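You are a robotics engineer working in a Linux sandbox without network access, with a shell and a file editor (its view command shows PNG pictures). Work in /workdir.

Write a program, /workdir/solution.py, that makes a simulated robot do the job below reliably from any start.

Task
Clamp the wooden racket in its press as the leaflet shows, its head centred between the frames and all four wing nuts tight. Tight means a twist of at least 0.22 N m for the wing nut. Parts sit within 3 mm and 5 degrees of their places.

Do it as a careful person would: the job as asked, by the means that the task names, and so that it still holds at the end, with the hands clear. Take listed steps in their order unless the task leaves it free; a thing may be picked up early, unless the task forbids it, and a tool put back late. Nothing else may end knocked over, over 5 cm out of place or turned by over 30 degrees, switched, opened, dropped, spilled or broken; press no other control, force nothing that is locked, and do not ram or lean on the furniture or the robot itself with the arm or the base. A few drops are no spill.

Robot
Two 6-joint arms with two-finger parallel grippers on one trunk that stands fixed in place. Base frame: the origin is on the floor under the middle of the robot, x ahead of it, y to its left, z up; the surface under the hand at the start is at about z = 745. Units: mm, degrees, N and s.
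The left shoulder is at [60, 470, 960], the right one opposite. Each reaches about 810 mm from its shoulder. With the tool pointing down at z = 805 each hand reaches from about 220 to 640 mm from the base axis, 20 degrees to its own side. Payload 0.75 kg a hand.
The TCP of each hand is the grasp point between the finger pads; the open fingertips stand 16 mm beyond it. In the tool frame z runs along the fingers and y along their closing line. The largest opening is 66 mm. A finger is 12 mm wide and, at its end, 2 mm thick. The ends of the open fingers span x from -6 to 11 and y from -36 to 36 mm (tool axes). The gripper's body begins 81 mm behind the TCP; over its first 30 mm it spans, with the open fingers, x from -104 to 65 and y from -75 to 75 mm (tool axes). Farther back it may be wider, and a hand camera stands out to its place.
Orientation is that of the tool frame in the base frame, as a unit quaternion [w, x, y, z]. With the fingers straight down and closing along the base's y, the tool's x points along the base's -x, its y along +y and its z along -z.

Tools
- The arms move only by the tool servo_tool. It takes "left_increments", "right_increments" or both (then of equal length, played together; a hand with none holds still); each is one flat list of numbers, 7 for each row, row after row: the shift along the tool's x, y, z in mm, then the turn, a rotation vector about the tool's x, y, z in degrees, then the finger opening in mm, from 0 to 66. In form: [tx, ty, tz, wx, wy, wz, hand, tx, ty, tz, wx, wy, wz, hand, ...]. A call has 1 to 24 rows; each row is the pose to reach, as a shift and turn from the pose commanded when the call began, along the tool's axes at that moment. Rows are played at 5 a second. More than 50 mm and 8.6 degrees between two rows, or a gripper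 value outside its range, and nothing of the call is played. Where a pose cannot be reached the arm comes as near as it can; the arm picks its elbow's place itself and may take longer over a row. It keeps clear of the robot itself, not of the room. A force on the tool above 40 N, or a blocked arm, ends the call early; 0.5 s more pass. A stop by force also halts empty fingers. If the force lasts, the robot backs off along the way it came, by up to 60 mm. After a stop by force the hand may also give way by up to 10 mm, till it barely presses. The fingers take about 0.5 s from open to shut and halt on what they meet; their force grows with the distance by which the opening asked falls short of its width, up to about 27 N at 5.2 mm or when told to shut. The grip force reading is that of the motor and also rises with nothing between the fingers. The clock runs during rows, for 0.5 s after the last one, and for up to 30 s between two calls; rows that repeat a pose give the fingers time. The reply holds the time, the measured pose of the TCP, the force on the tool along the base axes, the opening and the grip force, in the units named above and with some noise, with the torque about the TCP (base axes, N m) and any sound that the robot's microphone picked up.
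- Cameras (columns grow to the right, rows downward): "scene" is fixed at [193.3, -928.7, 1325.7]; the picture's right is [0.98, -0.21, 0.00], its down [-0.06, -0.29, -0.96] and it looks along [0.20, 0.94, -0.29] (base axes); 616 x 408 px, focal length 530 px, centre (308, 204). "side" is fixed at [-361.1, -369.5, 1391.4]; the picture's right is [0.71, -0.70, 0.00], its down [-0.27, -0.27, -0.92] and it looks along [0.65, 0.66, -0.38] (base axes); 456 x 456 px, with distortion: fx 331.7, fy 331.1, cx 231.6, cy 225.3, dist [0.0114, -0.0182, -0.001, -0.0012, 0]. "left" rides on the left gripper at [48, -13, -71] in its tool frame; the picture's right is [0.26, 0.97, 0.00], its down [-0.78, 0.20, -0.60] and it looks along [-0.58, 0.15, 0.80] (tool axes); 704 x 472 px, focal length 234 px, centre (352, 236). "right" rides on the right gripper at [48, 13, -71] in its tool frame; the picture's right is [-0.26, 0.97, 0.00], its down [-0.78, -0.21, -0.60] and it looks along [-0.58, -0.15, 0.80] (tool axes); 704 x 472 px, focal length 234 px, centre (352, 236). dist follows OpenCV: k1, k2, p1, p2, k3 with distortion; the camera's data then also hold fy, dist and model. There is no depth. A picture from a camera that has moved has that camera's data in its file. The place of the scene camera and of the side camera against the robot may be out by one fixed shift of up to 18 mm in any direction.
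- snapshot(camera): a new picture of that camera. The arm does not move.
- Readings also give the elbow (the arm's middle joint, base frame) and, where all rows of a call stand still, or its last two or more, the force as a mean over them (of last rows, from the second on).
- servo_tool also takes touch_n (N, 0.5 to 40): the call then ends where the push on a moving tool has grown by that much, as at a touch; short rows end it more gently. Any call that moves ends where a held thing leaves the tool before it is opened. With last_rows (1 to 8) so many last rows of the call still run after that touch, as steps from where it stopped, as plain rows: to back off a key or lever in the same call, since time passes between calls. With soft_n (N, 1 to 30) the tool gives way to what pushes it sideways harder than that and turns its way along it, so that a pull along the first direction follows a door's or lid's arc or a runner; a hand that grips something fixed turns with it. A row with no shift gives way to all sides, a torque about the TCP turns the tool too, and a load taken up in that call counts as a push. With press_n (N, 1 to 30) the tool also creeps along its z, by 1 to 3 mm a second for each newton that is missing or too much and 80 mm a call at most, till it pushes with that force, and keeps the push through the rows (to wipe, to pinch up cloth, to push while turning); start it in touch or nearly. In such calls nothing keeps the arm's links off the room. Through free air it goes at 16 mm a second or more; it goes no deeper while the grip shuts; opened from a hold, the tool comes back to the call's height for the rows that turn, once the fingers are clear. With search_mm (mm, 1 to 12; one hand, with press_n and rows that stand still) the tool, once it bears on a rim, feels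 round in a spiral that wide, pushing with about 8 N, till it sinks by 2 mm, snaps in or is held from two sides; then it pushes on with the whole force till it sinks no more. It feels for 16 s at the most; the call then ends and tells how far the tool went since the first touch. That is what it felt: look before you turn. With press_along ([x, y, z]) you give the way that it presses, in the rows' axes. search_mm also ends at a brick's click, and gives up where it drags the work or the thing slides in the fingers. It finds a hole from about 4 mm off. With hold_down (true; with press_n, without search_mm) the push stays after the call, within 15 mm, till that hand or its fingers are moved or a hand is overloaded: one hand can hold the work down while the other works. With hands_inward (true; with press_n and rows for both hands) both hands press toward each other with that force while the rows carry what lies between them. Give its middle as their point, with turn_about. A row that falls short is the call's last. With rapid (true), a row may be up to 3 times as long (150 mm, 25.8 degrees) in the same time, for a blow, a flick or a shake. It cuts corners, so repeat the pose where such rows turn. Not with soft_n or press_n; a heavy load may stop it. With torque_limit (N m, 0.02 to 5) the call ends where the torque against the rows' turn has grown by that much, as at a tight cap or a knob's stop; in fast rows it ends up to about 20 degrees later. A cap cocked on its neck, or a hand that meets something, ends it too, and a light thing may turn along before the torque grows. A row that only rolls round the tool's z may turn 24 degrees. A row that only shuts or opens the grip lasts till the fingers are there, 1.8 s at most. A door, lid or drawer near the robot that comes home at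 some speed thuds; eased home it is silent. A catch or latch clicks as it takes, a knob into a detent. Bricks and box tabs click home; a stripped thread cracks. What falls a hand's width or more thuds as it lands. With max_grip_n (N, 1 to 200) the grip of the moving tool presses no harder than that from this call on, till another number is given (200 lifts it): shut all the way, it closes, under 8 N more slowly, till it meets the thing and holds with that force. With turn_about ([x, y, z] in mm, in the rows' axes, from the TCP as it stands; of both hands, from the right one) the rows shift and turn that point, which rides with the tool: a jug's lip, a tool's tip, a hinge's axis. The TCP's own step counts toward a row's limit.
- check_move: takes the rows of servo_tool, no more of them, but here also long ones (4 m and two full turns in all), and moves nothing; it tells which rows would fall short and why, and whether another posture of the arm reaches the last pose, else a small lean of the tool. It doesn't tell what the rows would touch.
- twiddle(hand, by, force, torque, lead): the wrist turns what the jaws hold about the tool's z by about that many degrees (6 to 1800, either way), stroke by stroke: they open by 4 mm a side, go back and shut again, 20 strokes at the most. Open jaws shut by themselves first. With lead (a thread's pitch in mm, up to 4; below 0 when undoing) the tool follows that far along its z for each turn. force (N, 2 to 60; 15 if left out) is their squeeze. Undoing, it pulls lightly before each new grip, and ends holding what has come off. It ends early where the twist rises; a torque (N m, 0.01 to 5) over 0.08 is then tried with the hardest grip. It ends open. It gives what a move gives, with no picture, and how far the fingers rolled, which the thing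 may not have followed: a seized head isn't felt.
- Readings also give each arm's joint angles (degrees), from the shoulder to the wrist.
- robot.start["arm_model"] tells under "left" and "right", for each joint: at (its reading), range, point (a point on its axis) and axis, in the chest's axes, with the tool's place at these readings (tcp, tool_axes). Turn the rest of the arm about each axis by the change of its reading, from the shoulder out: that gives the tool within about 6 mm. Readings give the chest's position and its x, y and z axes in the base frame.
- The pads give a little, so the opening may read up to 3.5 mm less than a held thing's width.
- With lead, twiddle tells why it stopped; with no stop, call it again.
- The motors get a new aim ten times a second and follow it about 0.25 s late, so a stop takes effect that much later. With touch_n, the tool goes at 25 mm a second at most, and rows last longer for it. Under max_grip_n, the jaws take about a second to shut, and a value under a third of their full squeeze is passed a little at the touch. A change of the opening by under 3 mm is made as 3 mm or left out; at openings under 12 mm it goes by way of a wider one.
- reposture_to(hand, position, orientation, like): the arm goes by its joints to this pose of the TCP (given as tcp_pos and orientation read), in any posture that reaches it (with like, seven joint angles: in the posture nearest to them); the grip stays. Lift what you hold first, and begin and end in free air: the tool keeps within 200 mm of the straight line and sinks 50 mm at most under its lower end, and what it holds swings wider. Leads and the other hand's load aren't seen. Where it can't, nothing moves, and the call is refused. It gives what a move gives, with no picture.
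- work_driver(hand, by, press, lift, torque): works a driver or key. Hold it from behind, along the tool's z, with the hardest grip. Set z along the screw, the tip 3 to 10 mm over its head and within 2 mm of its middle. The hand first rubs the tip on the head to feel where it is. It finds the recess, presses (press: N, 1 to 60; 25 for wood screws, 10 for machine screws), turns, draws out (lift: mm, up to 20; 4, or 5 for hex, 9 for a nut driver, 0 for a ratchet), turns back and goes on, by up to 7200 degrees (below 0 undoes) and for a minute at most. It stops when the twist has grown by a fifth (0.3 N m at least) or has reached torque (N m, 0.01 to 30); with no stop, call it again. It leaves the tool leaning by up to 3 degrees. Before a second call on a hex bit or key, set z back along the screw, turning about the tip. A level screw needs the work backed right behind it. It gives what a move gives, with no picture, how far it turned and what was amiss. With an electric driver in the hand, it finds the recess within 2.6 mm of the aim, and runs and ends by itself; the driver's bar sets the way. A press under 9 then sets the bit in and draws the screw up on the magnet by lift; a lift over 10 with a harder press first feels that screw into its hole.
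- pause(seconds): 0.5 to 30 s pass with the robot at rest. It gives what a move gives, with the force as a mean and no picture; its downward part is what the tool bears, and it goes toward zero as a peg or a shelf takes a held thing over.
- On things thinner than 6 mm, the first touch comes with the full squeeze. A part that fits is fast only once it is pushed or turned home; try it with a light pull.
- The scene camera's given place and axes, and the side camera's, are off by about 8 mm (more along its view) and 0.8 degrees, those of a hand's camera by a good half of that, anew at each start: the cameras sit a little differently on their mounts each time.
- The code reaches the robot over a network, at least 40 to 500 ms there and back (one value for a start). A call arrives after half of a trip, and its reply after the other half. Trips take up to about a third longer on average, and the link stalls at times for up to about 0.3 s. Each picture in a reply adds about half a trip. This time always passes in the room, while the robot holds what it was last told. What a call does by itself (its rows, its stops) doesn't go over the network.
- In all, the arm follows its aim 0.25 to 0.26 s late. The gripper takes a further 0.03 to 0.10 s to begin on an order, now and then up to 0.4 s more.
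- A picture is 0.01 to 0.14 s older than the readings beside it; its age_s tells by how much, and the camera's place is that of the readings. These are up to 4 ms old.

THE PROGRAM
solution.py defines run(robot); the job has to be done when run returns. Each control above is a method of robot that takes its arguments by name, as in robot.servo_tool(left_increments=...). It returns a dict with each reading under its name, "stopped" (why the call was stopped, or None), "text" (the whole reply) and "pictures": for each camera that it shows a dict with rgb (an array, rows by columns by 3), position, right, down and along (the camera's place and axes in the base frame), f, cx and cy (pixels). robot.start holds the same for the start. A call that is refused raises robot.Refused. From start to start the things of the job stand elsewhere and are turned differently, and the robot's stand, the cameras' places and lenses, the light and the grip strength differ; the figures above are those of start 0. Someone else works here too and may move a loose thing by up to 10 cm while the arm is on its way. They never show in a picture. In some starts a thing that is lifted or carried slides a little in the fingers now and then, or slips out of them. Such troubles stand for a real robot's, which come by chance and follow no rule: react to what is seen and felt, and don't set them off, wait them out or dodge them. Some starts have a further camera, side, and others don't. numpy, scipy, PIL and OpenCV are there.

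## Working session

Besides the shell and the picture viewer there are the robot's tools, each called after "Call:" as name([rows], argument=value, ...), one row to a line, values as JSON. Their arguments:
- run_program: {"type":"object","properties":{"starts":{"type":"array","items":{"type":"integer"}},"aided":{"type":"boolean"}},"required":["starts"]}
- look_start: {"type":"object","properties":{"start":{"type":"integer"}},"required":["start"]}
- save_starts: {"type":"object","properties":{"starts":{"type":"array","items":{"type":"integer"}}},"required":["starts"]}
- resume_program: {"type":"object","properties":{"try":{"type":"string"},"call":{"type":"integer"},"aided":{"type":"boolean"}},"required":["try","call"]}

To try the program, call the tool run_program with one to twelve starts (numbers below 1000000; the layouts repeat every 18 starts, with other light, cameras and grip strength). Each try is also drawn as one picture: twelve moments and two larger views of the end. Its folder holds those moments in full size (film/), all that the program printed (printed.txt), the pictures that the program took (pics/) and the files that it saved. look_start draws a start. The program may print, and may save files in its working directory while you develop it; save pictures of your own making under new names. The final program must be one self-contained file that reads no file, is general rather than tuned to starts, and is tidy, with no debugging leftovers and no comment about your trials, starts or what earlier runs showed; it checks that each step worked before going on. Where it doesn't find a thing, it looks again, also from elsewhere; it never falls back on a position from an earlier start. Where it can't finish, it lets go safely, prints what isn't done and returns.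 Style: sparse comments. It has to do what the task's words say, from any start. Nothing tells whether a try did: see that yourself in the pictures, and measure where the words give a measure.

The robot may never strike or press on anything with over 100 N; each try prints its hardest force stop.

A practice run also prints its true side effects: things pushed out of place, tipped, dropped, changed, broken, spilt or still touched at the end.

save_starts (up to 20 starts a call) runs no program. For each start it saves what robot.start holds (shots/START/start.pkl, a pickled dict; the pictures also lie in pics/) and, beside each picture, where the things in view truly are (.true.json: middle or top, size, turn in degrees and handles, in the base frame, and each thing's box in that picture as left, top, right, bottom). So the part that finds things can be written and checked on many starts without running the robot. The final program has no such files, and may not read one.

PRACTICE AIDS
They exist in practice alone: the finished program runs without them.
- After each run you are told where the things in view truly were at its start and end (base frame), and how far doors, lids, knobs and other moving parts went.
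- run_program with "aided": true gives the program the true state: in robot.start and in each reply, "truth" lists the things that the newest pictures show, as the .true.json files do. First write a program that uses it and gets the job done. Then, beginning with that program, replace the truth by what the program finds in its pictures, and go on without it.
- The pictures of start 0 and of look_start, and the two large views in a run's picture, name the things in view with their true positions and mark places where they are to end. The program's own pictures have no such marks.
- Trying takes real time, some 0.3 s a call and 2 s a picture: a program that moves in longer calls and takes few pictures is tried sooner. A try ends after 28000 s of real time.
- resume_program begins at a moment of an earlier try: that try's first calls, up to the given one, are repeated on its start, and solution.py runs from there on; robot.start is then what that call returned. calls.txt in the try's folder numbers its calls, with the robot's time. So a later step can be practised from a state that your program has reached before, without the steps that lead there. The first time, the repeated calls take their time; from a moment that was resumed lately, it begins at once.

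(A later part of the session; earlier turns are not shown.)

```bash
cd /workdir && cat src/j_job.py
```

```text
class Job:
    def __init__(self, robot):
        self.robot = robot
        self.left, self.right = Arm(robot, "left"), Arm(robot, "right")
        self.bench = Bench()
        self.in_hand = None
        self.lost, self.stocked = [], None
        self.rise, self.begun, self.retries = {}, set(), 0
        self.slid = np.zeros(3)

    def use(self, arm):
        """Gets the other arm out of the way."""
        other = self.right if arm is self.left else self.left
        if other.p[1] * np.sign(other.shoulder[1]) < 380:
            park(other)
        return arm

    def survey(self):
        """Calibrates both arms and finds the board, the two frames and the racket."""
        left, right, bench = self.left, self.right, self.bench
        board, frame, top = bench.board, bench.frame, bench.top
        acquaint(self.use(right), board, [(300, -110, 0), (300, -280, 0), (280, -40, 30), (380, -200, 0)],
                 np.arange(-40, 41, 4.0))
        by_right = board.place.copy()
        views = acquaint(self.use(left), frame, [(380, 260, 0), (380, 120, 0), (380, 400, 0), (300, 260, 0)],
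                         np.arange(-60, 61, 4.0))
        shots = [shot for shot, _ in views]
        top.place, bench.racket.place = frame.place + [150, 340, 0], frame.place + [-150, 320, 0]
        for thing in (top, board):
            views += [(self.locate(left, thing), thing)]
            middle = thing.pose()[0]
            shot = view(left, middle, outward(left, middle) + 35, 280, 10)
            views += [(shot, thing)] if shot and thing.track([shot], (12, 6, 3)) else []
        scores = calibrate(left, views, shots, (12, 6, 4, 3))
        dbg("left", left.errors, np.array(scores))  #dbg
        self.locate(left, bench.racket)
        for _ in range(3):
            by_left = board.place.copy()
            self.locate(right, board)
            if norm(board.place - by_right) < 3:
                tie(right, board.place, by_left)
                board.place = by_left
                dbg("places", by_right, board.place, frame.place, top.place)  #dbg
                return
            by_right = board.place.copy()
            self.locate(left, board)
        raise Trouble("the board does not keep still")

    def locate(self, arm, thing):
        """Looks for a thing where it was last, then around there; gives the picture that shows it."""
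        self.use(arm)
        arm.grip = WIDE if arm.grip else 0
        middle = thing.pose()[0]
        yaws = thing.place[2] + thing.turns
        for shift, turn, distance in ((0 * X, 0, 310), (0 * X, 50, 380), (110 * Y, -30, 340), (-110 * Y, 30, 340),
                                      (-110 * X, -60, 340), (110 * X, 0, 340)):
            shot = view(arm, middle + shift, outward(arm, middle) + turn, distance, 6)
            if shot and sight(arm, thing, shot, yaws):
                return shot
        raise Trouble(f"the {thing.name} was not found")

    def take_stock(self, p, turns=(0, 70, -70)):
        """Notes the fittings around a place, as seen from several sides."""
        arm = self.use(self.left if p[1] > 70 else self.right)
        arm.grip, p = WIDE, flat(p) + TABLE * Z
        shots = [view(arm, p, outward(arm, p) + turn + wrap(27 * self.retries, 70), 250) for turn in turns]
        self.bench.scan([shot for shot in shots if shot])

    def find(self, kind):
        """The loose fittings of that kind, the handiest for the left arm first."""
        bench = self.bench

        def listed():
            return [part for part in bench.loose if isinstance(part, kind)]
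        if self.stocked is not kind or not listed():
            self.locate(self.right, bench.board)
            middle = bench.board.to_world(40 * X)
            for p in [middle] + [p for p in self.lost if norm(flat(p - middle)) > 90]:
                self.take_stock(p)
            self.lost, self.stocked = [], kind
        places = [np.array([x, y, 0.0]) for x in (290, 440, 590) for y in range(-320, 700, 145)]
        places.sort(key=lambda p: norm(p - flat(bench.frame.place)) + norm(p - flat(bench.board.place)))
        while not listed():
            if not places:
                raise Trouble(f"no further {kind.name} was found")
            self.take_stock(places.pop(0), (55, -55))
        return sorted(listed(), key=lambda part: norm(part.p - self.left.shoulder) + 100 * (part.tilt > 10) - 100 * part.score)

    def pick(self, part, plan):
        """Takes a fitting by the grip that `plan` gives for it once it has been seen closely."""
        bench, grip = self.bench, plan(part)
        for _ in range(3):
            arm = self.use(grip.arm)
            arm.grip = grip.opening
            travel(arm, grip.p + 42 * Z, grip.R, CARRY)
            seen = bench.study(type(part), arm.look(), part.p, 12)
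            dbg("close", part.name, seen.p, seen.p - part.p, seen.tilt, seen.score, "grip", arm.side, grip.yaw, grip.lean)  #dbg
            bench.loose.remove(part)
            if seen.score < 0.7 * part.sure:
                self.lost.append(part.p)
                bench.bare.append(part.p)
                raise Trouble(f"the {part.name} is no longer there")
            part, before = seen, grip
            bench.loose.append(part)
            grip = plan(part)
            if grip is None:
                bench.failed.append(before)
                raise Trouble(f"the {part.name} does not lie as it seemed")
            if grip.arm is arm and norm(vec(grip.R @ before.R.T)) < 20 and norm(grip.p - before.p) < 8:
                break
        arm = self.use(grip.arm)
        arm.grip = grip.opening
        bench.failed.append(grip)
        travel(arm, grip.p + 22 * Z, grip.R, CARRY)
        bench.loose.remove(part)
        self.in_hand = grip
        grip.come_down()
        arm.fingers(0, 3)
        grip.offset = (part.p - arm.p) @ arm.R * [1, 0, 1]
        dbg("shut", arm.p - grip.p, arm.opening)  #dbg
        if not grip.holding():
            arm.fingers(grip.opening)
        grip.lift()
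        grip.check(arm.look())
        bench.failed.clear()
        return grip

    def ways(self, part, leans):
        for arm in (self.right, self.left) if part.p[1] < 60 else (self.left, self.right):
            yield from grips(self.bench, arm, part, leans)

    def standing(self, part, slacks=(21, 30)):
        """A grip that lets one of the hands set a fitting down so nearly upright that it rights itself."""
        bench = self.bench
        spots = bench.rail_spots(part) if isinstance(part, Washer) else bench.spots(part, self.left, self.right)
        axis = part.R[:, 2] * (1 if isinstance(part, Nut) else np.sign(part.R[2, 2] + 1e-6))
        ways = list(self.ways(part, LEANS)) if part.tilt > 10 else self.ways(part, range(0, 37, 6))
        for slack in slacks:
            for grip in ways:
                upright = grip.lean + np.degrees(np.arctan2(axis @ heading(grip.yaw), axis[2]))
                for lean in dict.fromkeys(np.clip(upright, low, high) for low, high in ((-46, 54), (-32, 44))):
                    for spot in spots if abs(upright - lean) <= slack else ():
                        p = spot + Z * (grip.held(spot, downward(0, lean)).depth() + 1.2)
                        R = stance(bench, grip, p, lean, outward(grip.arm, p))
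                        if R is not None:
                            grip.setting = p, R
                            return grip
        return None

    def turning(self, part):
        """A grip that lets a hand lay a lying fitting down elsewhere, turned so that it can then be stood upright."""
        spots = self.bench.spots(part, self.left, self.right)
        for grip in self.ways(part, (0, 10, -10, 20, -20, 30, -30, 40, -40)) if part.tilt > 60 else ():
            for spot in spots[::2]:
                p = spot + Z * (part.depth() + 1.2)
                for turn in (0, 110, -110, 60, -60):
                    R = stance(self.bench, grip, p, grip.lean, outward(grip.arm, p) + turn)
                    if R is None:
                        continue
                    laid = [type(part)(p - 1.2 * Z, rot(Z * (bearing(R @ grip.axes[:, 2]) + 90 + askew)) @ rot(X * part.lying))
                            for askew in (-10, 10)]
                    if all(self.standing(other, [30]) for other in laid):
                        grip.setting = p, R
                        return grip
        return None

    def staging(self, part):
        return self.standing(part) or self.turning(part)

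    def freeing(self, part):
        """A grab with which a hand can take a fitting out into the open, in whatever way it lies."""
        spots = self.bench.spots(part, self.left, self.right)
        for arm in (self.right, self.left) if part.p[1] < 60 else (self.left, self.right):
            for grab, spot in product(list(islice(grabs(self.bench, arm, part), 6)), spots):
                p = spot + Z * (part.p[2] - grab.floor + 5)
                R = stance(self.bench, grab, p, grab.lean, outward(arm, p))
                if R is not None and norm(flat(p - part.p)) > 15:
                    grab.setting = p, R
                    return grab
        return None

    def restage(self, part, plan):
        bench, grip = self.bench, self.pick(part, plan)
        arm, (p, R) = grip.arm, grip.setting
        dbg("restage", part.name, p, grip.held(p, R).tilt, np.degrees(np.arccos(-R[2, 2])))  #dbg
        if isinstance(part, Washer) and grip.flush and plan == self.staging:
            spot = bench.board.to_local(p)
            self.locate(arm, bench.board)
            p, self.stocked = bench.board.to_world(spot), None
        grip.put(p, R)
        self.in_hand = None
        bench.loose.append(bench.study(type(part), arm.look(), p, 12))
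        dbg("staged", bench.loose[-1].p - p, bench.loose[-1].tilt, bench.loose[-1].score)  #dbg

    def fetch(self, kind, k, seat):
        """Gets a fitting into the left hand, upright, in a grip that suits stud `k`."""
        left, bench = self.left, self.bench
        p = bench.stud(k, seat + kind.height / 2 + DROP)
        leans = [lean for lean in ([0] if kind is Nut else range(0, 40, 3))
                 if stance(bench, Grip(left, kind(p), p[2] - 8, 0, lean), p, lean, outward(left, p), 75,
                           590 if kind is Nut else 582) is not None]
        if not leans:
            raise Trouble("a stud is out of reach")
        leans = [lean for lean in leans if lean <= max(leans[0] + 6, 27)]

        def plan(part):
            return next(grips(bench, left, part, leans), None) if part.tilt < 10 else None
        for _ in range(7):
            parts = self.find(kind)
            easy = [part for part in parts if sum(norm(flat(old.part.p - part.p)) < 20 for old in bench.failed) < 2]
            options = ((part, way) for way, some in ((plan, easy), (self.staging, easy), (self.freeing, parts)) for part in some)
            part, way = next(((part, way) for part, way in options if way(part)), (None, None))
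            if way is plan:
                return self.pick(part, plan)
            if not way:
                break
            self.restage(part, way)
        raise Trouble(f"no {kind.name} could be taken")

    def regain(self):
        """Finds the press again."""
        bench = self.bench
        if bench.frame.covered:
            before = bench.top.place.copy()
            self.locate(self.left, bench.top)
            bench.carry_along(before)
        else:
            self.locate(self.left, bench.frame)

    def flank(self, p, R, round_=0):
        """Pictures from both sides of a pose of the left hand, from other places in each round."""
        left, shots = self.left, []
        sides = ((-24, 46), (-36, 32), (-20, 62))[(round_ + self.retries) % 3]
        for at in sorted((p + side * R[:, 1] for side in sides), key=lambda at: norm(at - left.p)):
            travel(left, at, left.leaned(at, R), CARRY)
            shots.append(left.look())
        return shots

    def aim(self, grip, k):
        """Sights stud `k`, or the washer on it; gives the stud's top and the tool's axes for it."""
        bench = self.bench
        for round_ in range(5):
            stud = bench.stud(k)
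            R = stance(bench, grip, stud - grip.travel * Z, grip.lean, self.facing(grip, k), 60, 595)
            if R is None:
                raise Trouble("a stud is out of reach")
            shots = self.flank(grip.tool(stud + Z * (grip.part.height / 2 + 30), R), R, round_)
            grip.check(shots[-1])
            mark, rise = (Washer, self.rise[k]) if isinstance(grip.part, Nut) else (Stud, 0)
            seen = mark(stud - rise).sighted(shots)
            if seen is not None:
                return seen + rise, R
            self.regain()
        raise Trouble("a stud does not show")

    def onto(self, grip, k, seat):
        """Brings the held fitting over stud `k` and a little way down it; gives the stud's top and the tool's axes."""
        left, half = self.left, grip.part.height / 2
        grip.travel = Frame.STUD_TOP - seat - half - DROP
        for shifts in ([0], [0, -1.3], [1.4j, 1.4], [0, -1.4j], [-2.5, 2.5], [-2 + 2j, -2 - 2j], [2 + 2j, 2 - 2j]):
            top, R = self.aim(grip, k)
            for shift in shifts:
                p = grip.tool(top + Z * half, R) + rot(Z * bearing(-R[:, 0])) @ [shift.real - grip.lean / 55, shift.imag, 0]
                left.descend(p + 3 * Z, R, 0.6, 2.0, 5)
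                miss = left.p - p
                left.go(p - 7 * Z, R, 2.5, free=False)
                left.look()  #dbg
                dbg("onto", grip.part.name, k, shift, miss @ rot(Z * bearing(-R[:, 0])), (left.p - p) @ rot(Z * bearing(-R[:, 0])))  #dbg
                if left.p[2] < p[2] - 3.6 and norm(flat(left.p - p)) < 2.4:
                    return top, R
            left.go(p + 12 * Z, R)
        raise Trouble(f"the {grip.part.name} does not go onto its stud")

    def facing(self, grip, k):
        return outward(self.left, self.bench.stud(k)) + 100 * isinstance(grip.part, Nut)

    def seated(self, kind, k, top, seat, R, round_, within=4):
        """Whether a spacer or a washer shows on the stud with that `top`."""
        place = top + Z * (seat + kind.height / 2 - Frame.STUD_TOP)
        seen = kind(place).sighted(self.flank(top + Z * (kind.height / 2 + 30) - R @ [PAD_X, 0, 12], R, round_))
        if seen is None or norm(seen - place) > within:
            return False
        self.rise[k] = top - place + 0.7 * flat(place - seen) * (within <= 4)
        return True

    def comb(self, top, level, R):
        """Strokes down a stud with nearly shut fingers, to free a fitting that hangs askew."""
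        left = self.left
        left.grip = 12
        for turn in (90, -90, 0):
            for lean in range(0, 25, 6):
                R_turned = left.leaned(top, downward(bearing(-R[:, 0]) + turn), lean)
                p = top - R_turned @ [PAD_X, 0, TIP]
                if left.reaches(p, R_turned):
                    travel(left, p + 22 * Z, R_turned, CARRY)
< truncated lines 298-442 >
...          shots = [view(left, middle - 35 * heading(yaw), yaw, 320, lean) for yaw in bench.frame.place[2] - np.array([0, 90])]
            if all(shots) and things[0].track(shots, (12, 6, 3)):
                if bench.frame.covered:
                    bench.carry_along(before)
                elif not bench.racket.track(shots, (12, 6, 3)):
                    self.locate(left, bench.racket)
                if together(things, shots):
                    dbg_rel(bench)  #dbg
                    return
            else:
                self.regain()
        raise Trouble("the racket does not show in the press")

    def take_up(self, clasp):
        """Takes hold of a thing, after a last look at whether it still lies there."""
        left, thing, before = self.left, clasp.thing, clasp.thing.place
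        left.grip = WIDE
        p, R = clasp.tool(*thing.pose())
        travel(left, p + 45 * Z, R)
        if not thing.unmoved(left.look()):
            self.locate(left, thing)
            if norm(thing.place - before) > 5:
                raise Trouble(f"the {thing.name} has been moved")
            thing.place = before
        self.in_hand, thing.home = clasp, thing.place
        clasp.take()

    def recover(self, thing, seat, within, clasp_for):
        """Looks how a thing has come down. Tells whether it lies at its `seat` on the frame; else sees it onto the table."""
        left, frame = self.left, self.bench.frame
        left.grip, middle = WIDE, flat(thing.place) + Z * TABLE
        shots = [view(left, middle, outward(left, middle) + yaw, 330, 6) for yaw in (-60, 0, 70)]
        found = thing.settle([shot for shot in shots if shot], frame)
        (rise, *tilt), centred = thing.tipped, norm((thing.place - frame.place)[:2]) < within
        if not found or norm(tilt) < 2.2 and abs(rise - seat * centred) < 4:
            thing.z, thing.tipped = TABLE + seat * centred, np.zeros(3)
            return centred
        self.in_hand = clasp = clasp_for(thing.home)
        clasp.take()
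        clasp.put_back()
        self.in_hand = None
        return False

    def shaft_clasp(self, holds):
        """The best hold on the shaft, and the place that it goes with, of (distance, place, cost) options."""
        racket = self.bench.racket
        options = [(cost + pitch + 3 * roll, distance, pitch, roll, place)
                   for distance, place, cost in holds for pitch in range(0, 37, 3) for roll in (0, 7, 14)]
        for _, distance, pitch, roll, place in sorted(options, key=lambda option: option[0]):
            axes = rot(-Y * roll) @ downward(-90, pitch)
            clasp = Clasp(self.left, racket, np.array([0, -distance, 5.35]), axes, 7.0, 4.2 + (distance > 180) * 0.8 - roll / 10)
            if clasp.suits(racket.pose(), self.bench.frame.pose(place)):
                dbg("shaft", distance, place, pitch, roll)  #dbg
                return clasp, place
        raise Trouble("the racket is out of reach")

    def clear_of_studs(self, place):
        """A hold on the shaft of the fallen racket."""
        bench = self.bench
        studs = bench.racket.to_local(bench.frame.to_world(Frame.STUDS))
        return self.shaft_clasp([(distance, place, abs(distance - 220) + 4 * max(45 - norm(flat(studs + Y * distance)).min(), 0))
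                                 for distance in range(180, 261, 10)])[0]

    def off_centre(self):
        """How far the racket's head is from the frame's middle, and how far it is turned."""
        racket, frame = self.bench.racket, self.bench.frame
        return norm((racket.place - frame.place)[:2]), abs(wrap(racket.place[2] - frame.place[2]))

    def shifts(self):
        """Ways to slide the frame to the left and nearer, on which the racket's handle clears the board."""
        bench = self.bench
        spare = bench.frame.place[0] - 30 - bench.board.to_world(bench.board.skyline())[:, 0].max()
        return [np.array([-x, y, 0.0]) for x in range(0, int(np.clip(spare, 0, 150)) + 1, 5) for y in range(0, 300, 10)]

    def draw_near(self):
        """Slides the open frame toward the left arm, as far as its neighbours leave room."""
        left, frame = self.left, self.bench.frame
        self.locate(left, self.bench.top)
        others, rails = cKDTree(flat(self.bench.obstacles(TABLE, frame))), flat(frame.to_world(frame.rails()))
        free = [shift for shift in self.shifts() if min(others.query(rails + shift * t)[0].min() for t in (0.3, 0.6, 1)) > 10]
        shift = min(free, key=lambda shift: norm(frame.to_world(-200 * Y) + shift - left.shoulder), default=0 * X)
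        for lean in range(0, 31, 6):
            clasp = Clasp(left, frame, np.array([0, 118, 5.0]), downward(0, lean), 30.0, 3.0 - lean / 15)
            if clasp.suits(frame.pose(), frame.pose(frame.place + shift)):
                clasp.take()
                clasp.slide(frame.place + shift, frame.z, 2.0, 3)
                clasp.release()
                self.slid += shift
                break
        self.inspect([frame], [-40, 40], 290)

    def lay_racket(self):
        left, racket, frame = self.left, self.bench.racket, self.bench.frame

        def hold(*options):
            self.inspect([racket], [-60], 200)
            return self.shaft_clasp([(distance, np.r_[frame.to_world(Y * short)[:2], frame.place[2]], 0.8 * short - distance)
                                     for distance, short in [*product((220, 210, 200), (0, 20)), *options]])
        self.inspect([frame], [0], 290)
        self.locate(left, racket)
        try:
            clasp, place = hold()
        except Trouble:
            self.draw_near()
            clasp, place = hold((190, 24))
        self.take_up(clasp)
        clasp.bring(racket.place, clasp.clear, 12, free=False)
        clasp.check()
        clasp.bring(place, clasp.clear, 22)
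        left.look()  #dbg
        clasp.check()
        racket.z = frame.z + Frame.THICK
        clasp.bring(place, racket.z + 12, 10)
        clasp.bring(place, racket.z + 0.5, 4, free=False)
        self.in_hand = None
        clasp.release()

    def centre_racket(self, within=1.0):
        racket, frame = self.bench.racket, self.bench.frame
        for round_ in range(7):
            reckoned = racket.place.copy()
            self.measure_press()
            bias = np.clip(racket.place - reckoned, -3, 3)
            off, turned = self.off_centre()
            dbg("racket", racket.place - frame.place, bias)  #dbg
            if off < within + 0.12 * round_ and turned < 1.5 * within:
                return
            if off > 35:
                raise Trouble("the racket is not in the frame")
            clasp, place = self.shaft_clasp([(156, frame.place, 0)])
            clasp.take()
            clasp.slide(place - bias * [1, 1, 0], racket.z + 1.5)
            clasp.release()
        raise Trouble("the racket's head is not centred")

    def fit_racket(self):
        racket = self.bench.racket
        if racket.home is None or not self.recover(racket, Frame.THICK, 30, self.clear_of_studs):
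            self.lay_racket()
        self.centre_racket()

    def bar_clasp(self, place, along=0.0):
        """A hold on the top frame's bar, with which it can be taken to `place`."""
        top = self.bench.top
        for lean in range(0, 46, 3):
            clasp = Clasp(self.left, top, np.array([along, 0, 21.0]), downward(0, lean), 25.0, 7.0 - lean / 15)
            if clasp.suits(top.pose(), top.pose(place)):
                return clasp
        raise Trouble("the top frame is out of reach")

    def lay_top(self):
        left, top, frame = self.left, self.bench.top, self.bench.frame
        self.inspect([frame], [0], 290)
        self.locate(left, top)
        self.inspect([top], [0], 230)
        far = norm(flat(top.place - left.shoulder))
        if far > 645:
            nearer = top.place - X * (far - 590)
            clasp = self.bar_clasp(nearer, -45.0)
            clasp.take()
            clasp.slide(nearer, top.z, 4.0, 2)
            clasp.release()
            self.inspect([top], [0], 230)
        clasp = self.bar_clasp(frame.place)
        self.take_up(clasp)
        left.look()  #dbg
        clear = frame.z + Frame.STUD_TOP
        clasp.bring(top.place, clear + 18, 10, free=False)
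        clasp.check()
        clasp.bring(frame.place + [0, max(top.place[1] - frame.place[1] - 60, 0), 0], clear + 18)
        clasp.bring(frame.place, clear + 18)
        left.look()  #dbg
        top.place = clasp.place()
        clasp.check()
        shifts = [(0, 0, 0)] * 2 + [(2.2 * x, 2.2 * y, 0) for x, y, _ in circle(1, 0, 6)] + [(0, 0, 1), (0, 0, -1)]
        for shift in shifts:
            place = frame.place + shift
            left.descend(*clasp.tool(np.r_[place[:2], clear + 4], rot(Z * place[2])), 0.8, 2)
            dbg("top over", clasp.place() - frame.place)  #dbg
            clasp.bring(place, clear - 9, 3, free=False)
            sunk = clear - (left.p - left.R @ clasp.axes.T @ clasp.offset)[2]
            dbg("top", shift, sunk, vec(left.R @ clasp.axes.T))  #dbg
            left.look()  #dbg
            if sunk > 5.5:
                break
        else:
            raise Trouble("the top frame does not go onto the studs")
        top.z = frame.z + STACK - Frame.THICK
        clasp.bring(clasp.place(), top.z + 1, 4, free=False)
        dbg("top down", (left.p - left.R @ clasp.axes.T @ clasp.offset)[2] - top.z, vec(left.R @ clasp.axes.T))  #dbg
        self.in_hand = None
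        clasp.release()

    def fit_top(self):
        top, frame, racket = self.bench.top, self.bench.frame, self.bench.racket
        frame.covered, racket.cover = False, None
        if top.home is None:
            self.lay_top()
        elif not self.recover(top, STACK - Frame.THICK, 6, self.bar_clasp):
            self.fit_racket()
            self.lay_top()
        frame.covered, racket.cover = True, top
        self.measure_press()
        if norm(top.to_world(Frame.STUDS) - frame.to_world(Frame.STUDS + Z * (top.z - frame.z))).max() > 5:
            raise Trouble("the top frame is not on the studs")

    def shift_press(self, place):
        """Slides the press over the table by the top frame's bar."""
        top, frame = self.bench.top, self.bench.frame
        for _ in range(3):
            way = place - frame.place
            if norm(way[:2]) < 3 and abs(way[2]) < 2:
                return
            clasp = self.bar_clasp(top.place + way)
            clasp.take()
            before = top.place.copy()
            clasp.slide(before + way, top.z - 1.5, 1.0, 4)
            clasp.release()
            self.bench.carry_along(before)
            self.slid += top.place - before
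            self.measure_press()

    def bring_in_reach(self):
        """Slides the press, if need be, to where the upright hand reaches every stud."""
        frame = self.bench.frame
        studs = flat(frame.to_world(Frame.STUDS) - self.left.shoulder)
        if norm(studs).max() > 578:
            self.shift_press(frame.place + min(self.shifts(), key=lambda s: norm(s) + 12 * max(norm(studs + s).max() - 570, 0)))

    def slide_back(self):
        self.measure_press()
        if norm(self.slid) > 20:
            self.shift_press(self.bench.frame.place - self.slid)

    def let_go(self):
        """Puts back what is held, opens the hands and raises them."""
        grip, self.in_hand, self.stocked = self.in_hand, None, None
        if grip:
            with suppress(Trouble):
                if grip.arm.grip == 0 and grip.holding():
                    grip.put_back()
            if isinstance(grip, Clasp):
                grip.thing.place = grip.thing.place if grip.arm.grip else grip.place()
            else:
                self.lost += [grip.arm.p] + [grip.part.p] * int(norm(flat(grip.arm.p - grip.part.p)) > 90)
        for arm in (self.left, self.right):
            with suppress(Trouble):
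                if arm.grip == 0 and arm.opening > 3:
                    low = min(arm.p[2], self.bench.support(arm.tip) + TIP + 6)
                    arm.move(flat(arm.p) + Z * low, step=8, free=False, touch_n=12)
            with suppress(Trouble):
                if arm.grip == 0:
                    arm.fingers(min(arm.opening + 20, WIDE))
                if arm.p[2] < CARRY - 10:
                    above = flat(arm.p) + Z * CARRY
                    arm.move(above, arm.leaned(above, arm.R))

    def attempt(self, step, *arguments, tries=8):
        for self.retries in range(tries):
            try:
                return step(*arguments)
            except Exception as trouble:
                dbg("TROUBLE", step.__name__, trouble if isinstance(trouble, Trouble) else traceback.format_exc())  #dbg
                self.let_go()
                if self.retries == tries - 1:
                    raise

    def check_result(self):
        self.measure_press()
        off, turned = self.off_centre()
        if off > 2.8 or turned > 4:
            raise Trouble(f"the racket's head is {off:.1f} mm and {turned:.1f} degrees off")

    def plan(self):
        """The steps of the job, each with its name."""
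        studs, crosswise = range(4), (0, 3, 1, 2)
        return [("finding the parts", self.survey),
                *[("the spacers", self.slip_on, Spacer, k, Frame.THICK) for k in studs],
                ("the racket", self.fit_racket),
                ("the top frame", self.fit_top),
                ("the washers", self.bring_in_reach),
                ("the washers", self.centre_racket, 1.2),
                *[("the washers", self.slip_on, Washer, k, STACK) for k in studs],
                *[("the wing nuts", self.start_nut, k) for k in studs],
                ("tightening", self.centre_racket, 1.5),
                *[("tightening", self.tighten, k) for k in crosswise * 2],
                ("sliding the press back", self.slide_back),
                ("the last check", self.check_result)]

    def withdraw(self):
        for arm in (self.left, self.right):
            try:
                park(arm)
            except Trouble as trouble:
                print(f"The {arm.side} hand is not parked: {trouble}.")


def run(robot):
    robot = Counting(robot)  #dbg
    job = Job(robot)
    job = dbg_resume(job, robot)  #dbg
    steps = job.plan()
    for index, (_, step, *arguments) in enumerate(steps):
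        if index < job.done: continue  #dbg
        try:
            job.attempt(step, *arguments)
        except Exception as trouble:
            print(f"Gave up, as {trouble}. Not done: {', '.join(dict.fromkeys(name for name, *_ in steps[index:]))}.")
            checkpoint(job, "fail")  #dbg
            with suppress(Exception):
                if job.bench.frame.covered:
                    job.attempt(job.slide_back, tries=1)
            break
        job.done = index + 1; checkpoint(job, "%d %s" % (index, step.__name__)); dbg_save()  #dbg
        if job.done == STOP: break  #dbg
    job.withdraw()
    dbg_save()  #dbg
```

```bash
cd /workdir && sed -n 295,445p src/j_job.py
```

```text
                p = top - R_turned @ [PAD_X, 0, TIP]
                if left.reaches(p, R_turned):
                    travel(left, p + 22 * Z, R_turned, CARRY)
                    left.descend(p + 11 * Z, R_turned, 1.0, 2.0)
                    left.go(p + Z * (level + 2 - Frame.STUD_TOP), R_turned, 3, free=False)
                    left.go(p + 30 * Z, R_turned)
                    break
        left.grip = CLEAR

    def slip_on(self, kind, k, seat):
        """Puts a spacer or a washer on stud `k`, to lie at the height `seat`."""
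        left, top = self.left, self.bench.stud(k)
        if (kind, k) in self.begun:
            left.grip = CLEAR
            if self.seated(kind, k, top, seat, left.leaned(top, downward(outward(left, top))), 0, 6):
                return
        grip = self.fetch(kind, k, seat)
        self.begun.add((kind, k))
        top, R = self.onto(grip, k, seat)
        p = grip.tool(top - grip.travel * Z, R)
        left.go(flat(left.p) + Z * p[2], R, 5, free=False)
        grip.check(left.look())
        self.in_hand = None
        self.lost.append(top)
        left.fingers(grip.width + 14)
        left.go(grip.tool(top + Z * (kind.height / 2 + 30), R), R, hold=0)
        for round_ in range(3):
            if self.seated(kind, k, top, seat, R, round_):
                self.lost.pop()
                return
            self.regain()
            if norm(self.bench.stud(k) - top) > 4:
                top = self.bench.stud(k)
            if round_ == 0:
                self.comb(top, seat + kind.height, R)
        raise Trouble(f"a {kind.name} is not on its stud")

    def thread_nut(self, k):
        """Sets a wing nut on stud `k` and gives it half a turn; gives the stud's top."""
        left, grip = self.left, self.fetch(Nut, k, SEAT)
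        self.begun.add((Nut, k))
        top, R = self.onto(grip, k, SEAT)
        left.go(flat(left.p) + Z * (grip.tool(top, R)[2] + Nut.height / 2 - 9.5), R, 3, free=False)
        grip.check(left.look(), 0)
        if left.roll(180, torque_limit=0.2):
            left.roll(-150)
            raise Trouble("a wing nut does not take its thread")
        dbg("first stroke", left.twist, left.p - grip.tool(top + 10 * Z, R))  #dbg
        self.in_hand = None
        left.fingers(CLEAR)
        left.roll(-180)
        return top, R

    def start_nut(self, k):
        """Gets a wing nut onto stud `k` and spins it down to just short of its washer."""
        left, top = self.left, None
        if (Nut, k) in self.begun:
            with suppress(Trouble):
                top = flat(self.sight_nut(k).p) + Z * self.bench.stud(k)[2]
                R = downward(outward(left, top) + 100)
                travel(left, top + 25 * Z, R, CARRY)
        if top is None:
            top, R = self.thread_nut(k)
        self.lost.append(top)
        p = top + Z * (SEAT - Frame.STUD_TOP + 5 + TIP)
        left.descend(p, R, 1.0, 1.5)
        for _ in range(9):
            left.grip = Nut.width + 6
            left.nudge(0.5 * (p - left.p))
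            jammed = left.roll(210, torque_limit=0.15)
            dbg("stroke", left.p - p, left.twist, left.opening, jammed)  #dbg
            left.fingers(CLEAR)
            if jammed:
                break
            left.roll(-210)
        left.go(left.p + 45 * Z, left.leaned(left.p + 45 * Z, R))
        self.sight_nut(k)
        self.lost.pop()

    def sight_nut(self, k):
        """The wing nut on stud `k`."""
        left, bench = self.left, self.bench
        left.grip = CLEAR
        for round_, higher in enumerate((0, 3, 8, 0)):
            nut = Nut(bench.stud(k, SEAT + Nut.height / 2 + higher))
            shots = self.flank(nut.p + 48 * Z, downward(outward(left, nut.p) + 60), round_)
            nut.R = nut.turned(shots[0], 8).R
            seen = nut.sighted(shots)
            if seen is not None:
                return Nut(seen, nut.R)
            self.regain()
        raise Trouble("a wing nut is not on its stud")

    def wind(self):
        """Turns the held nut on until it is tight, or the wrist is at its end; tells which."""
        left, slack, before = self.left, 0, 0.0
        while left.q[5] > -150:
            if slack == 4:
                slack = 0
                left.roll(left.q[5] + 155, 9, torque_limit=0.12)
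            left.roll(3)
            dbg("wind", left.q[5], left.twist, left.opening, left.p)  #dbg
            if min(left.twist, before) > TIGHT or left.twist > 1.4 * TIGHT:
                return True
            before = left.twist
            slack = slack + 1 if before < 0.12 else 0
        return False

    def tighten(self, k):
        left = self.left
        nut = self.sight_nut(k)
        p = nut.p + Z * (3 + TIP - Nut.height / 2)
        for _ in range(10):
            ahead = outward(left, p) + 55
            R = downward(ahead + wrap(bearing(nut.R[:, 0]) - ahead, 180))
            travel(left, p + 12 * Z, R, 0)
            left.descend(p, R, 0.8, 1.3)
            left.fingers(0, 2)
            if not Nut.width - 3 < left.opening < Nut.span + 2:
                raise Trouble("a wing nut is not in the fingers")
            tight = self.wind()
            left.fingers(CLEAR)
            if tight:
                left.look()  #dbg
                left.go(left.p + 45 * Z, left.leaned(left.p + 45 * Z, left.R))
                return
            nut = nut.turned(left.look(), 4)
        raise Trouble("a wing nut does not get tight")

    def inspect(self, things, yaws, distance=250):
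        """Measures things that lie together, from several sides; looks for them if they have gone."""
        left, middle = self.left, things[0].pose()[0]
        left.grip = WIDE
        shots = [view(left, middle, outward(left, middle) + yaw, distance) for yaw in yaws]
        shots = [shot for shot in shots if shot]
        for thing in things:
            if not (shots and thing.track(shots, (12, 6, 3))):
                self.locate(left, thing)
        return shots

    def measure_press(self):
        """Measures the frames and the racket against one another, from the side and from the wide end."""
        left, bench = self.left, self.bench
        things = [bench.top] * bench.frame.covered + [bench.frame, bench.racket]
        left.grip = WIDE
        for lean in (19, 22, 17):
            before, middle = things[0].place.copy(), bench.frame.to_world(20 * Z)
            shots = [view(left, middle - 35 * heading(yaw), yaw, 320, lean) for yaw in bench.frame.place[2] - np.array([0, 90])]
            if all(shots) and things[0].track(shots, (12, 6, 3)):
                if bench.frame.covered:
                    bench.carry_along(before)
```

```bash
cd /workdir && cat src/e_bench.py src/f_hand.py
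```

```text
# Blocks of the gripper: distance behind the fingertips, span along x, half width.
GRIPPER = [(84, -32, 48, 78), (80, 30, 64, 32), (118, -108, -30, 28)]


def room(cloud, p, R, opening, width):
    """The least gap between the gripper and the points or the table, as it shuts from `opening` to `width`."""
    x, y, z = ((cloud - p) @ R).T
    up = TIP - z
    fingers = np.max([-up, -1.3 - 0.37 * up - x, x - 8.3 - 0.17 * up,
                      np.abs(y) - opening / 2 - 2 - 0.5 * up, width / 2 - 1 - np.abs(y)], 0)
    blocks = [np.max([start - up, low - x, x - high, np.abs(y) - half], 0) for start, low, high, half in GRIPPER]
    lowest = min(R[2] @ [side, 0, TIP - start] for start, *sides, _ in GRIPPER for side in sides)
    return min(np.min([fingers] + blocks, initial=6.0), p[2] + lowest - TABLE - 3)


class Bench:
    """What lies where on the table."""
    STAND = np.concatenate([box(1, 800, z) + 175 * X for z in (770, 800, 835)])

    def __init__(self):
        self.board, self.frame, self.top, self.racket = Board(), Frame(), TopFrame(), Racket()
        self.loose, self.failed, self.bare = [], [], []

    def flats(self):
        return [thing for thing in (self.board, self.frame, self.top, self.racket) if thing.place is not None]

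    def support(self, p):
        """Height of the surface that a fitting would lie on here."""
        levels = [(thing.z, thing.level(thing.to_local(p))) for thing in self.flats()]
        return max([TABLE] + [z + level for z, level in levels if level])

    def obstacles(self, floor, but=None):
        cloud = np.concatenate([thing.to_world(thing.skyline()) for thing in self.flats() if thing is not but]
                               + [part.points() for part in self.loose if part is not but] + [self.STAND])
        return cloud[cloud[:, 2] > floor + 2]

    def around(self, part, floor):
        """The obstacles near a fitting, drawn out downward as the hand passes them on its way."""
        cloud = self.obstacles(floor, part)
        distance = norm(flat(cloud - part.p))
        passed = np.concatenate([cloud[distance < 55] - Z * lower for lower in range(6, 45, 6)])
        return np.concatenate([cloud[distance < 260], passed[passed[:, 2] > floor + 2]])

    def stud(self, k, z=Frame.STUD_TOP):
        return self.frame.to_world(Frame.STUDS[k] + Z * z)

    def carry_along(self, before):
        """The top frame has moved from `before`, and with it what lies under it."""
        for thing in (self.frame, self.racket):
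            thing.place = thing.place + self.top.place - before

    def study(self, kind, shot, p, reach):
        """The fitting of that kind near `p` that best explains a picture."""
        def fit(level, R, near, reach):
            part = kind(near, R)
            part.p = shot.ground(shot.project(near), level + part.depth())
            part = part.fitted(shot, reach)
            near, far = ([self.support(q) for q in part.p + circle(radius, 0, 6)] for radius in (2.5, 6))
            unlikely = level not in near or part.tilt < 10 and max(far) > level
            part.score -= kind.seldom_tipped * part.tilt / 90 + 0.15 * unlikely
            return part.score, level, part
        levels = {self.support(p + 9 * heading(a) * r) for a in range(0, 360, 60) for r in (0.5, 1.2)}
        _, level, best = max((fit(level, R, p, reach) for level in levels for R in kind.attitudes), key=lambda f: f[0])
        for turn in (8, 4) if kind is Nut or best.tilt > 10 else ():
            others = [fit(level, rot(Z * way * turn) @ best.R, best.p, 2)[2] for way in (1, -1)]
            best = max([best] + others, key=lambda part: part.score)
        return best

    def scan(self, shots):
        """Brings the list of loose fittings up to date with what several pictures agree on."""
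        def witnesses(p):
            return [shot for shot in shots if norm(p - shot.c) < 350 and unit(shot.c - p)[2] > 0.66
                    and shot.sees(shot.project(p + circle(14, 0, 8))).all()]
        found = []
        for kind in (Spacer, Nut, Washer):
            for shot in shots:
                for p in kind.glimpses(shot):
                    settled = [part for part in found if norm(flat(part.p - p)) < 10 and part.score > 1.4 * part.sure]
                    if shot in witnesses(p) and self.may_lie(p) and not settled:
                        part = self.study(kind, shot, p, 8)
                        others = [part.fitted(other, 2.5).score - kind.seldom_tipped * part.tilt / 90
                                  for other in witnesses(part.p) if other is not shot]
                        part.score = np.mean([part.score] + others) - 0.1 * (not others) - 0.1 * (part.p[2] > TABLE + 30)
                        found += [part] * int(self.may_lie(part.p))
        self.loose = [part for part in self.loose if not witnesses(part.p)]
        for part in sorted(found, key=lambda part: part.sure - part.score):
            doubted = any(norm(flat(part.p - p)) < 12 for p in self.bare)
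            apart = all(norm(flat(part.p - other.p)) > max(14, 0.3 * (part.span + other.span)) for other in self.loose)
            if apart and part.score > part.sure + 0.12 * doubted:
                self.loose.append(part)
        dbg("scan", *[f"{p.name[:3]}{np.round(p.p).astype(int)}/{p.tilt:.0f}:{p.score:.2f}" for p in self.loose])  #dbg

    def may_lie(self, p):
        """Whether what shows here can be a loose fitting, not a stud or the racket's handle."""
        x, y, _ = self.racket.to_local(p)
        handle = abs(x) < 18 and -560 < y < -340
        studs = norm(flat(self.frame.to_world(Frame.STUDS) - p)).min() < 16
        return p[0] > 190 and p[1] > self.board.place[1] - 190 and not handle and not studs

    def rail_spots(self, part):
        others = [other.p for other in self.loose if other is not part] + [np.zeros(3)]
        spots = [self.board.to_world([0, y, Board.RAIL]) for y in range(84, -1, -14)]
        return [p for p in spots if norm(flat(p - others)).min() > 36]

    def spots(self, part, left, right):
        """Free places for a fitting: first where both hands can get at it, then, if it lies tipped, on the felt."""
        cloud = self.obstacles(TABLE, part)

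        def rated(places):
            for p in places:
                p = flat(p) + Z * self.support(p)
                if p[0] > self.board.place[0] - 75 and all(self.support(q) == p[2] for q in p + circle(22, 0, 8)):
                    space = norm(flat(cloud[cloud[:, 2] > p[2] + 2] - p)).min()
                    far = max(norm(flat(p - left.shoulder)), norm(flat(p - right.shoulder)) - 25)
                    if space > 30:
                        yield max(far, 545) - 2 * min(space, 48) + 0.01 * far, p

        def best(places, count):
            return [p for _, p in sorted(rated(places), key=lambda spot: spot[0])[:count]]
        between = [np.array([x, y, 0.0]) for x in range(260, 401, 15) for y in range(-75, 121, 15)]
        felt = [self.board.to_world([x, y, 0]) for x in (-55, 55) for y in range(-80, 81, 40)]
        return best(between, 8) + best(felt, 5 * (part.tilt > 10))


class Grip:
    """A way to hold a fitting: `offset` is its middle in the tool frame."""

    def __init__(self, arm, part, floor, yaw, lean):
        contact, self.width, bite, _ = part.pinch()
        self.arm, self.part, self.yaw, self.lean = arm, part, yaw, lean
        self.opening = self.width + 20
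        self.R = downward(yaw, lean)
        self.flush = contact[2] - floor < 3 or isinstance(part, Nut) and part.tilt > 10
        if self.flush:
            self.p = flat(contact) + Z * floor - self.R @ [PAD_X + 4.8 * np.clip(lean / 20, -1, 1), 0, TIP]
        else:
            lowest = floor + 1.2 + 4.8 * abs(np.sin(np.radians(lean)))
            self.p = contact - self.R @ [part.pad_x, 0, TIP - min(bite, (lowest - contact[2]) / self.R[2, 2])]
        self.offset, self.axes = (part.p - self.p) @ self.R, self.R.T @ part.R

    def held(self, p, R):
        return type(self.part)(p + R @ self.offset, R @ self.axes)

    def holding(self):
        return -4.0 < self.arm.opening - self.width < 1.5

    def tool(self, p, R):
        """Where the TCP is when the fitting's middle is at `p`."""
        return p - R @ self.offset

    def come_down(self):
        if self.flush:
            self.arm.alight(self.p, self.R)
        else:
            self.arm.descend(self.p, self.R, 1.5, 1.3)
        if self.arm.p[2] > self.p[2] + 5:
            raise Trouble(f"something is in the way of the {self.part.name}")

    def lift(self):
        self.arm.go(self.p + 42 * Z, self.R)

    def check(self, shot, leeway=20):
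        """Finds how the fitting sits in the fingers now."""
        if not self.holding():
            raise Trouble(f"the {self.part.name} is not in the fingers")
        p, R = shot.tool()
        fits = []
        for pivot, spin in self.part.slips:
            expected = self.held(p, R)
            expected.R = rot(R[:, 1] * pivot) @ expected.R @ rot(Z * spin)
            seen = expected.fitted(shot, 6, unit(expected.p - shot.c), R[:, 0])
            fits.append((seen.score - 0.06 * bool(pivot) - 0.03 * bool(spin), pivot, seen))
        score, pivot, seen = max(fits, key=lambda fit: fit[0])
        dbg("held", self.part.name, self.arm.opening, np.array([f[0] for f in fits]), (seen.p - p) @ R - self.offset)  #dbg
        if score > 0.15:
            self.offset = (seen.p - p) @ R * [1, 0, 1]
            if not pivot:
                self.axes = R.T @ seen.R
            elif abs(pivot) > leeway:
                raise Trouble(f"the {self.part.name} has turned in the fingers")

    def put(self, p, R):
        """Sets the fitting down with its middle at `p`."""
        arm = self.arm
        travel(arm, self.tool(p, R) + 25 * Z, R, CARRY)
        arm.descend(self.tool(p, R), R, 1.5, 1.5, free=False)
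        arm.fingers(arm.opening + 13)
        arm.go(arm.p + 40 * Z)

    def put_back(self):
        self.put(self.part.p, self.R)


class Grab(Grip):
    """A hold from any side, only good for drawing a fitting away from what crowds it."""

    def __init__(self, arm, part, floor, yaw, lean, aside, crowd):
        self.arm, self.part, self.floor, self.yaw, self.lean, self.flush = arm, part, floor, yaw, lean, True
        self.R = downward(yaw, lean)
        across = (part.points() - part.p) @ self.R[:, 1]
        self.width, self.opening = np.ptp(across), np.ptp(across) + 11
        contact = flat(part.p + aside * heading(yaw) + self.R[:, 1] * (across.max() + across.min()) / 2)
        self.p = contact + Z * floor - self.R @ [PAD_X + 4.8 * np.clip(lean / 20, -1, 1), 0, TIP]
        self.offset, self.axes = (part.p - self.p) @ self.R, self.R.T @ part.R
        self.out = 13 * unit(np.sum(unit(contact - flat(crowd)), 0))

    def holding(self):
        return self.arm.opening > 2

    def lift(self):
        self.arm.go(self.p + self.out + 3 * Z, self.R, 4, free=False)
        self.arm.go(self.p + self.out + 42 * Z, self.R)

    def check(self, shot):
        if not self.holding():
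            raise Trouble(f"the {self.part.name} is not in the fingers")


def easiest(bench, options):
    """Those of the (cost, grip) options that are in reach; last come grips like those that have failed."""
    def failures(grip):
        return sum(norm(old.p - grip.p) < 12 and norm(vec(old.R @ grip.R.T)) < 18 for old in bench.failed)
    ranked = sorted(options, key=lambda option: option[0] + 40 * failures(option[1]))
    return (grip for _, grip in ranked if grip.arm.reaches(grip.p, grip.R))


def grips(bench, arm, part, leans):
    """Grips that the arm can make without touching anything else, the easiest first."""
    floor = part.p[2] - part.depth()
    if abs(floor - TABLE - Board.RAIL) < 0.5:
        floor = TABLE + Board.TOP
    cloud, options = bench.around(part, floor), []
    for yaw, lean in product(part.pinch()[3], leans):
        grip = Grip(arm, part, floor, yaw, lean)
        gap, grip.opening = max((room(cloud, grip.p, grip.R, opening, grip.width) + (opening - grip.opening) / 8, opening)
                                for opening in (grip.opening, grip.opening - 11))
        if gap > -1.5:
            options.append((abs(lean) - 5 * min(gap, 4) + 0.03 * abs(wrap(yaw - outward(arm, part.p))), grip))
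    return easiest(bench, options)


def grabs(bench, arm, part):
    options = []
    for floor in {bench.support(p) for p in part.p + circle(12, 0, 8)}:
        cloud = bench.around(part, floor)
        crowd = cloud[norm(flat(cloud - part.p)) < 32]
        for yaw, lean, aside in product(range(0, 360, 15), (0, -14, 14, -28, 28), (0, -5, 5)):
            if abs(floor - part.p[2] + part.depth()) < 11:
                grab = Grab(arm, part, floor, yaw, lean, aside, crowd)
                gap = room(cloud, grab.p, grab.R, grab.opening, 8)
                options.append((0.3 * abs(lean) + 1.5 * abs(aside) - 6 * min(gap, 3) + 0.5 * floor, grab))
    return easiest(bench, options)


def stance(bench, grip, p, lean, yaw, above=40, stretch=590):
    """Tool axes, with a heading near `yaw`, to bring a held fitting's middle to `p`."""
    cloud = bench.obstacles(p[2] - grip.part.height / 2 - 8 * isinstance(grip.part, Washer), grip.part)
    cloud = cloud[norm(flat(cloud - p)) > 3]
    for turn in sorted(range(-165, 181, 15), key=abs):
        R = downward(yaw + turn, lean)
        at = grip.tool(p, R)
        if grip.arm.reaches(at, R, above, stretch) and room(cloud, at, R, grip.width + 12, grip.width) > 1.5:
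            return R
    return None


class Clasp:
    """A hold on a flat thing: `offset` and `axes` are the tool's pose in the thing's own frame."""

    def __init__(self, arm, thing, contact, axes, width, bite):
        self.arm, self.thing, self.axes, self.width = arm, thing, axes, width
        self.offset = contact - axes @ [PAD_X, 0, TIP - bite]
        self.clear = TABLE + 72

    def tool(self, p, R):
        return p + R @ self.offset, R @ self.axes

    def suits(self, *poses):
        return all(self.arm.reaches(*self.tool(*pose), 70) for pose in poses)

    def place(self):
        """Where the thing is by the arm's own reckoning."""
        R = self.arm.R @ self.axes.T
        return np.r_[(self.arm.p - R @ self.offset)[:2], bearing(R[:, 0])]

    def holding(self):
        return -3.0 < self.arm.opening - self.width < 2.0

    def check(self):
        if not self.holding():
            raise Trouble(f"the {self.thing.name} is not in the fingers")

    def take(self):
        arm, (p, R) = self.arm, self.tool(*self.thing.pose())
        arm.grip = self.width + 22
        travel(arm, p + 30 * Z, R)
        arm.descend(p, R, 1.2, 1.2)
        if arm.p[2] > p[2] + 3:
            raise Trouble(f"something is in the way of the {self.thing.name}")
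        slip, across = self.thing.to_local(arm.p) - self.offset, self.axes[:, 1]
        arm.fingers(0, 3)
        self.offset = self.offset + slip - across * (slip @ across)
        dbg("clasp", self.thing.name, slip, arm.opening, self.place() - self.thing.place)  #dbg
        self.check()

    def bring(self, place, z, step=20.0, **options):
        self.arm.go(*self.tool(np.r_[place[:2], z], rot(Z * place[2])), step, **options)

    def slide(self, place, z, within=0.7, tries=5):
        """Pushes the thing along to `place`, aiming beyond it by what the arm falls short."""
        aim = np.array(place, float)
        for _ in range(tries):
            self.bring(aim, z, 8, free=False)
            miss = place - self.place()
            dbg("slide", miss)  #dbg
            if norm(miss[:2]) < within and abs(miss[2]) < 1:
                break
            aim += 0.7 * np.clip(miss, -8, 8)

    def release(self):
        self.thing.place, self.thing.tipped = self.place(), np.zeros(3)
        self.arm.fingers(self.width + 22)
        self.arm.go(self.arm.p + 45 * Z)

    def put_back(self):
        self.bring(self.place(), self.clear, 10, free=False)
        self.bring(self.thing.home, self.clear)
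        self.thing.z = TABLE
        self.bring(self.thing.home, TABLE + 1, 8, free=False)
        self.release()
```

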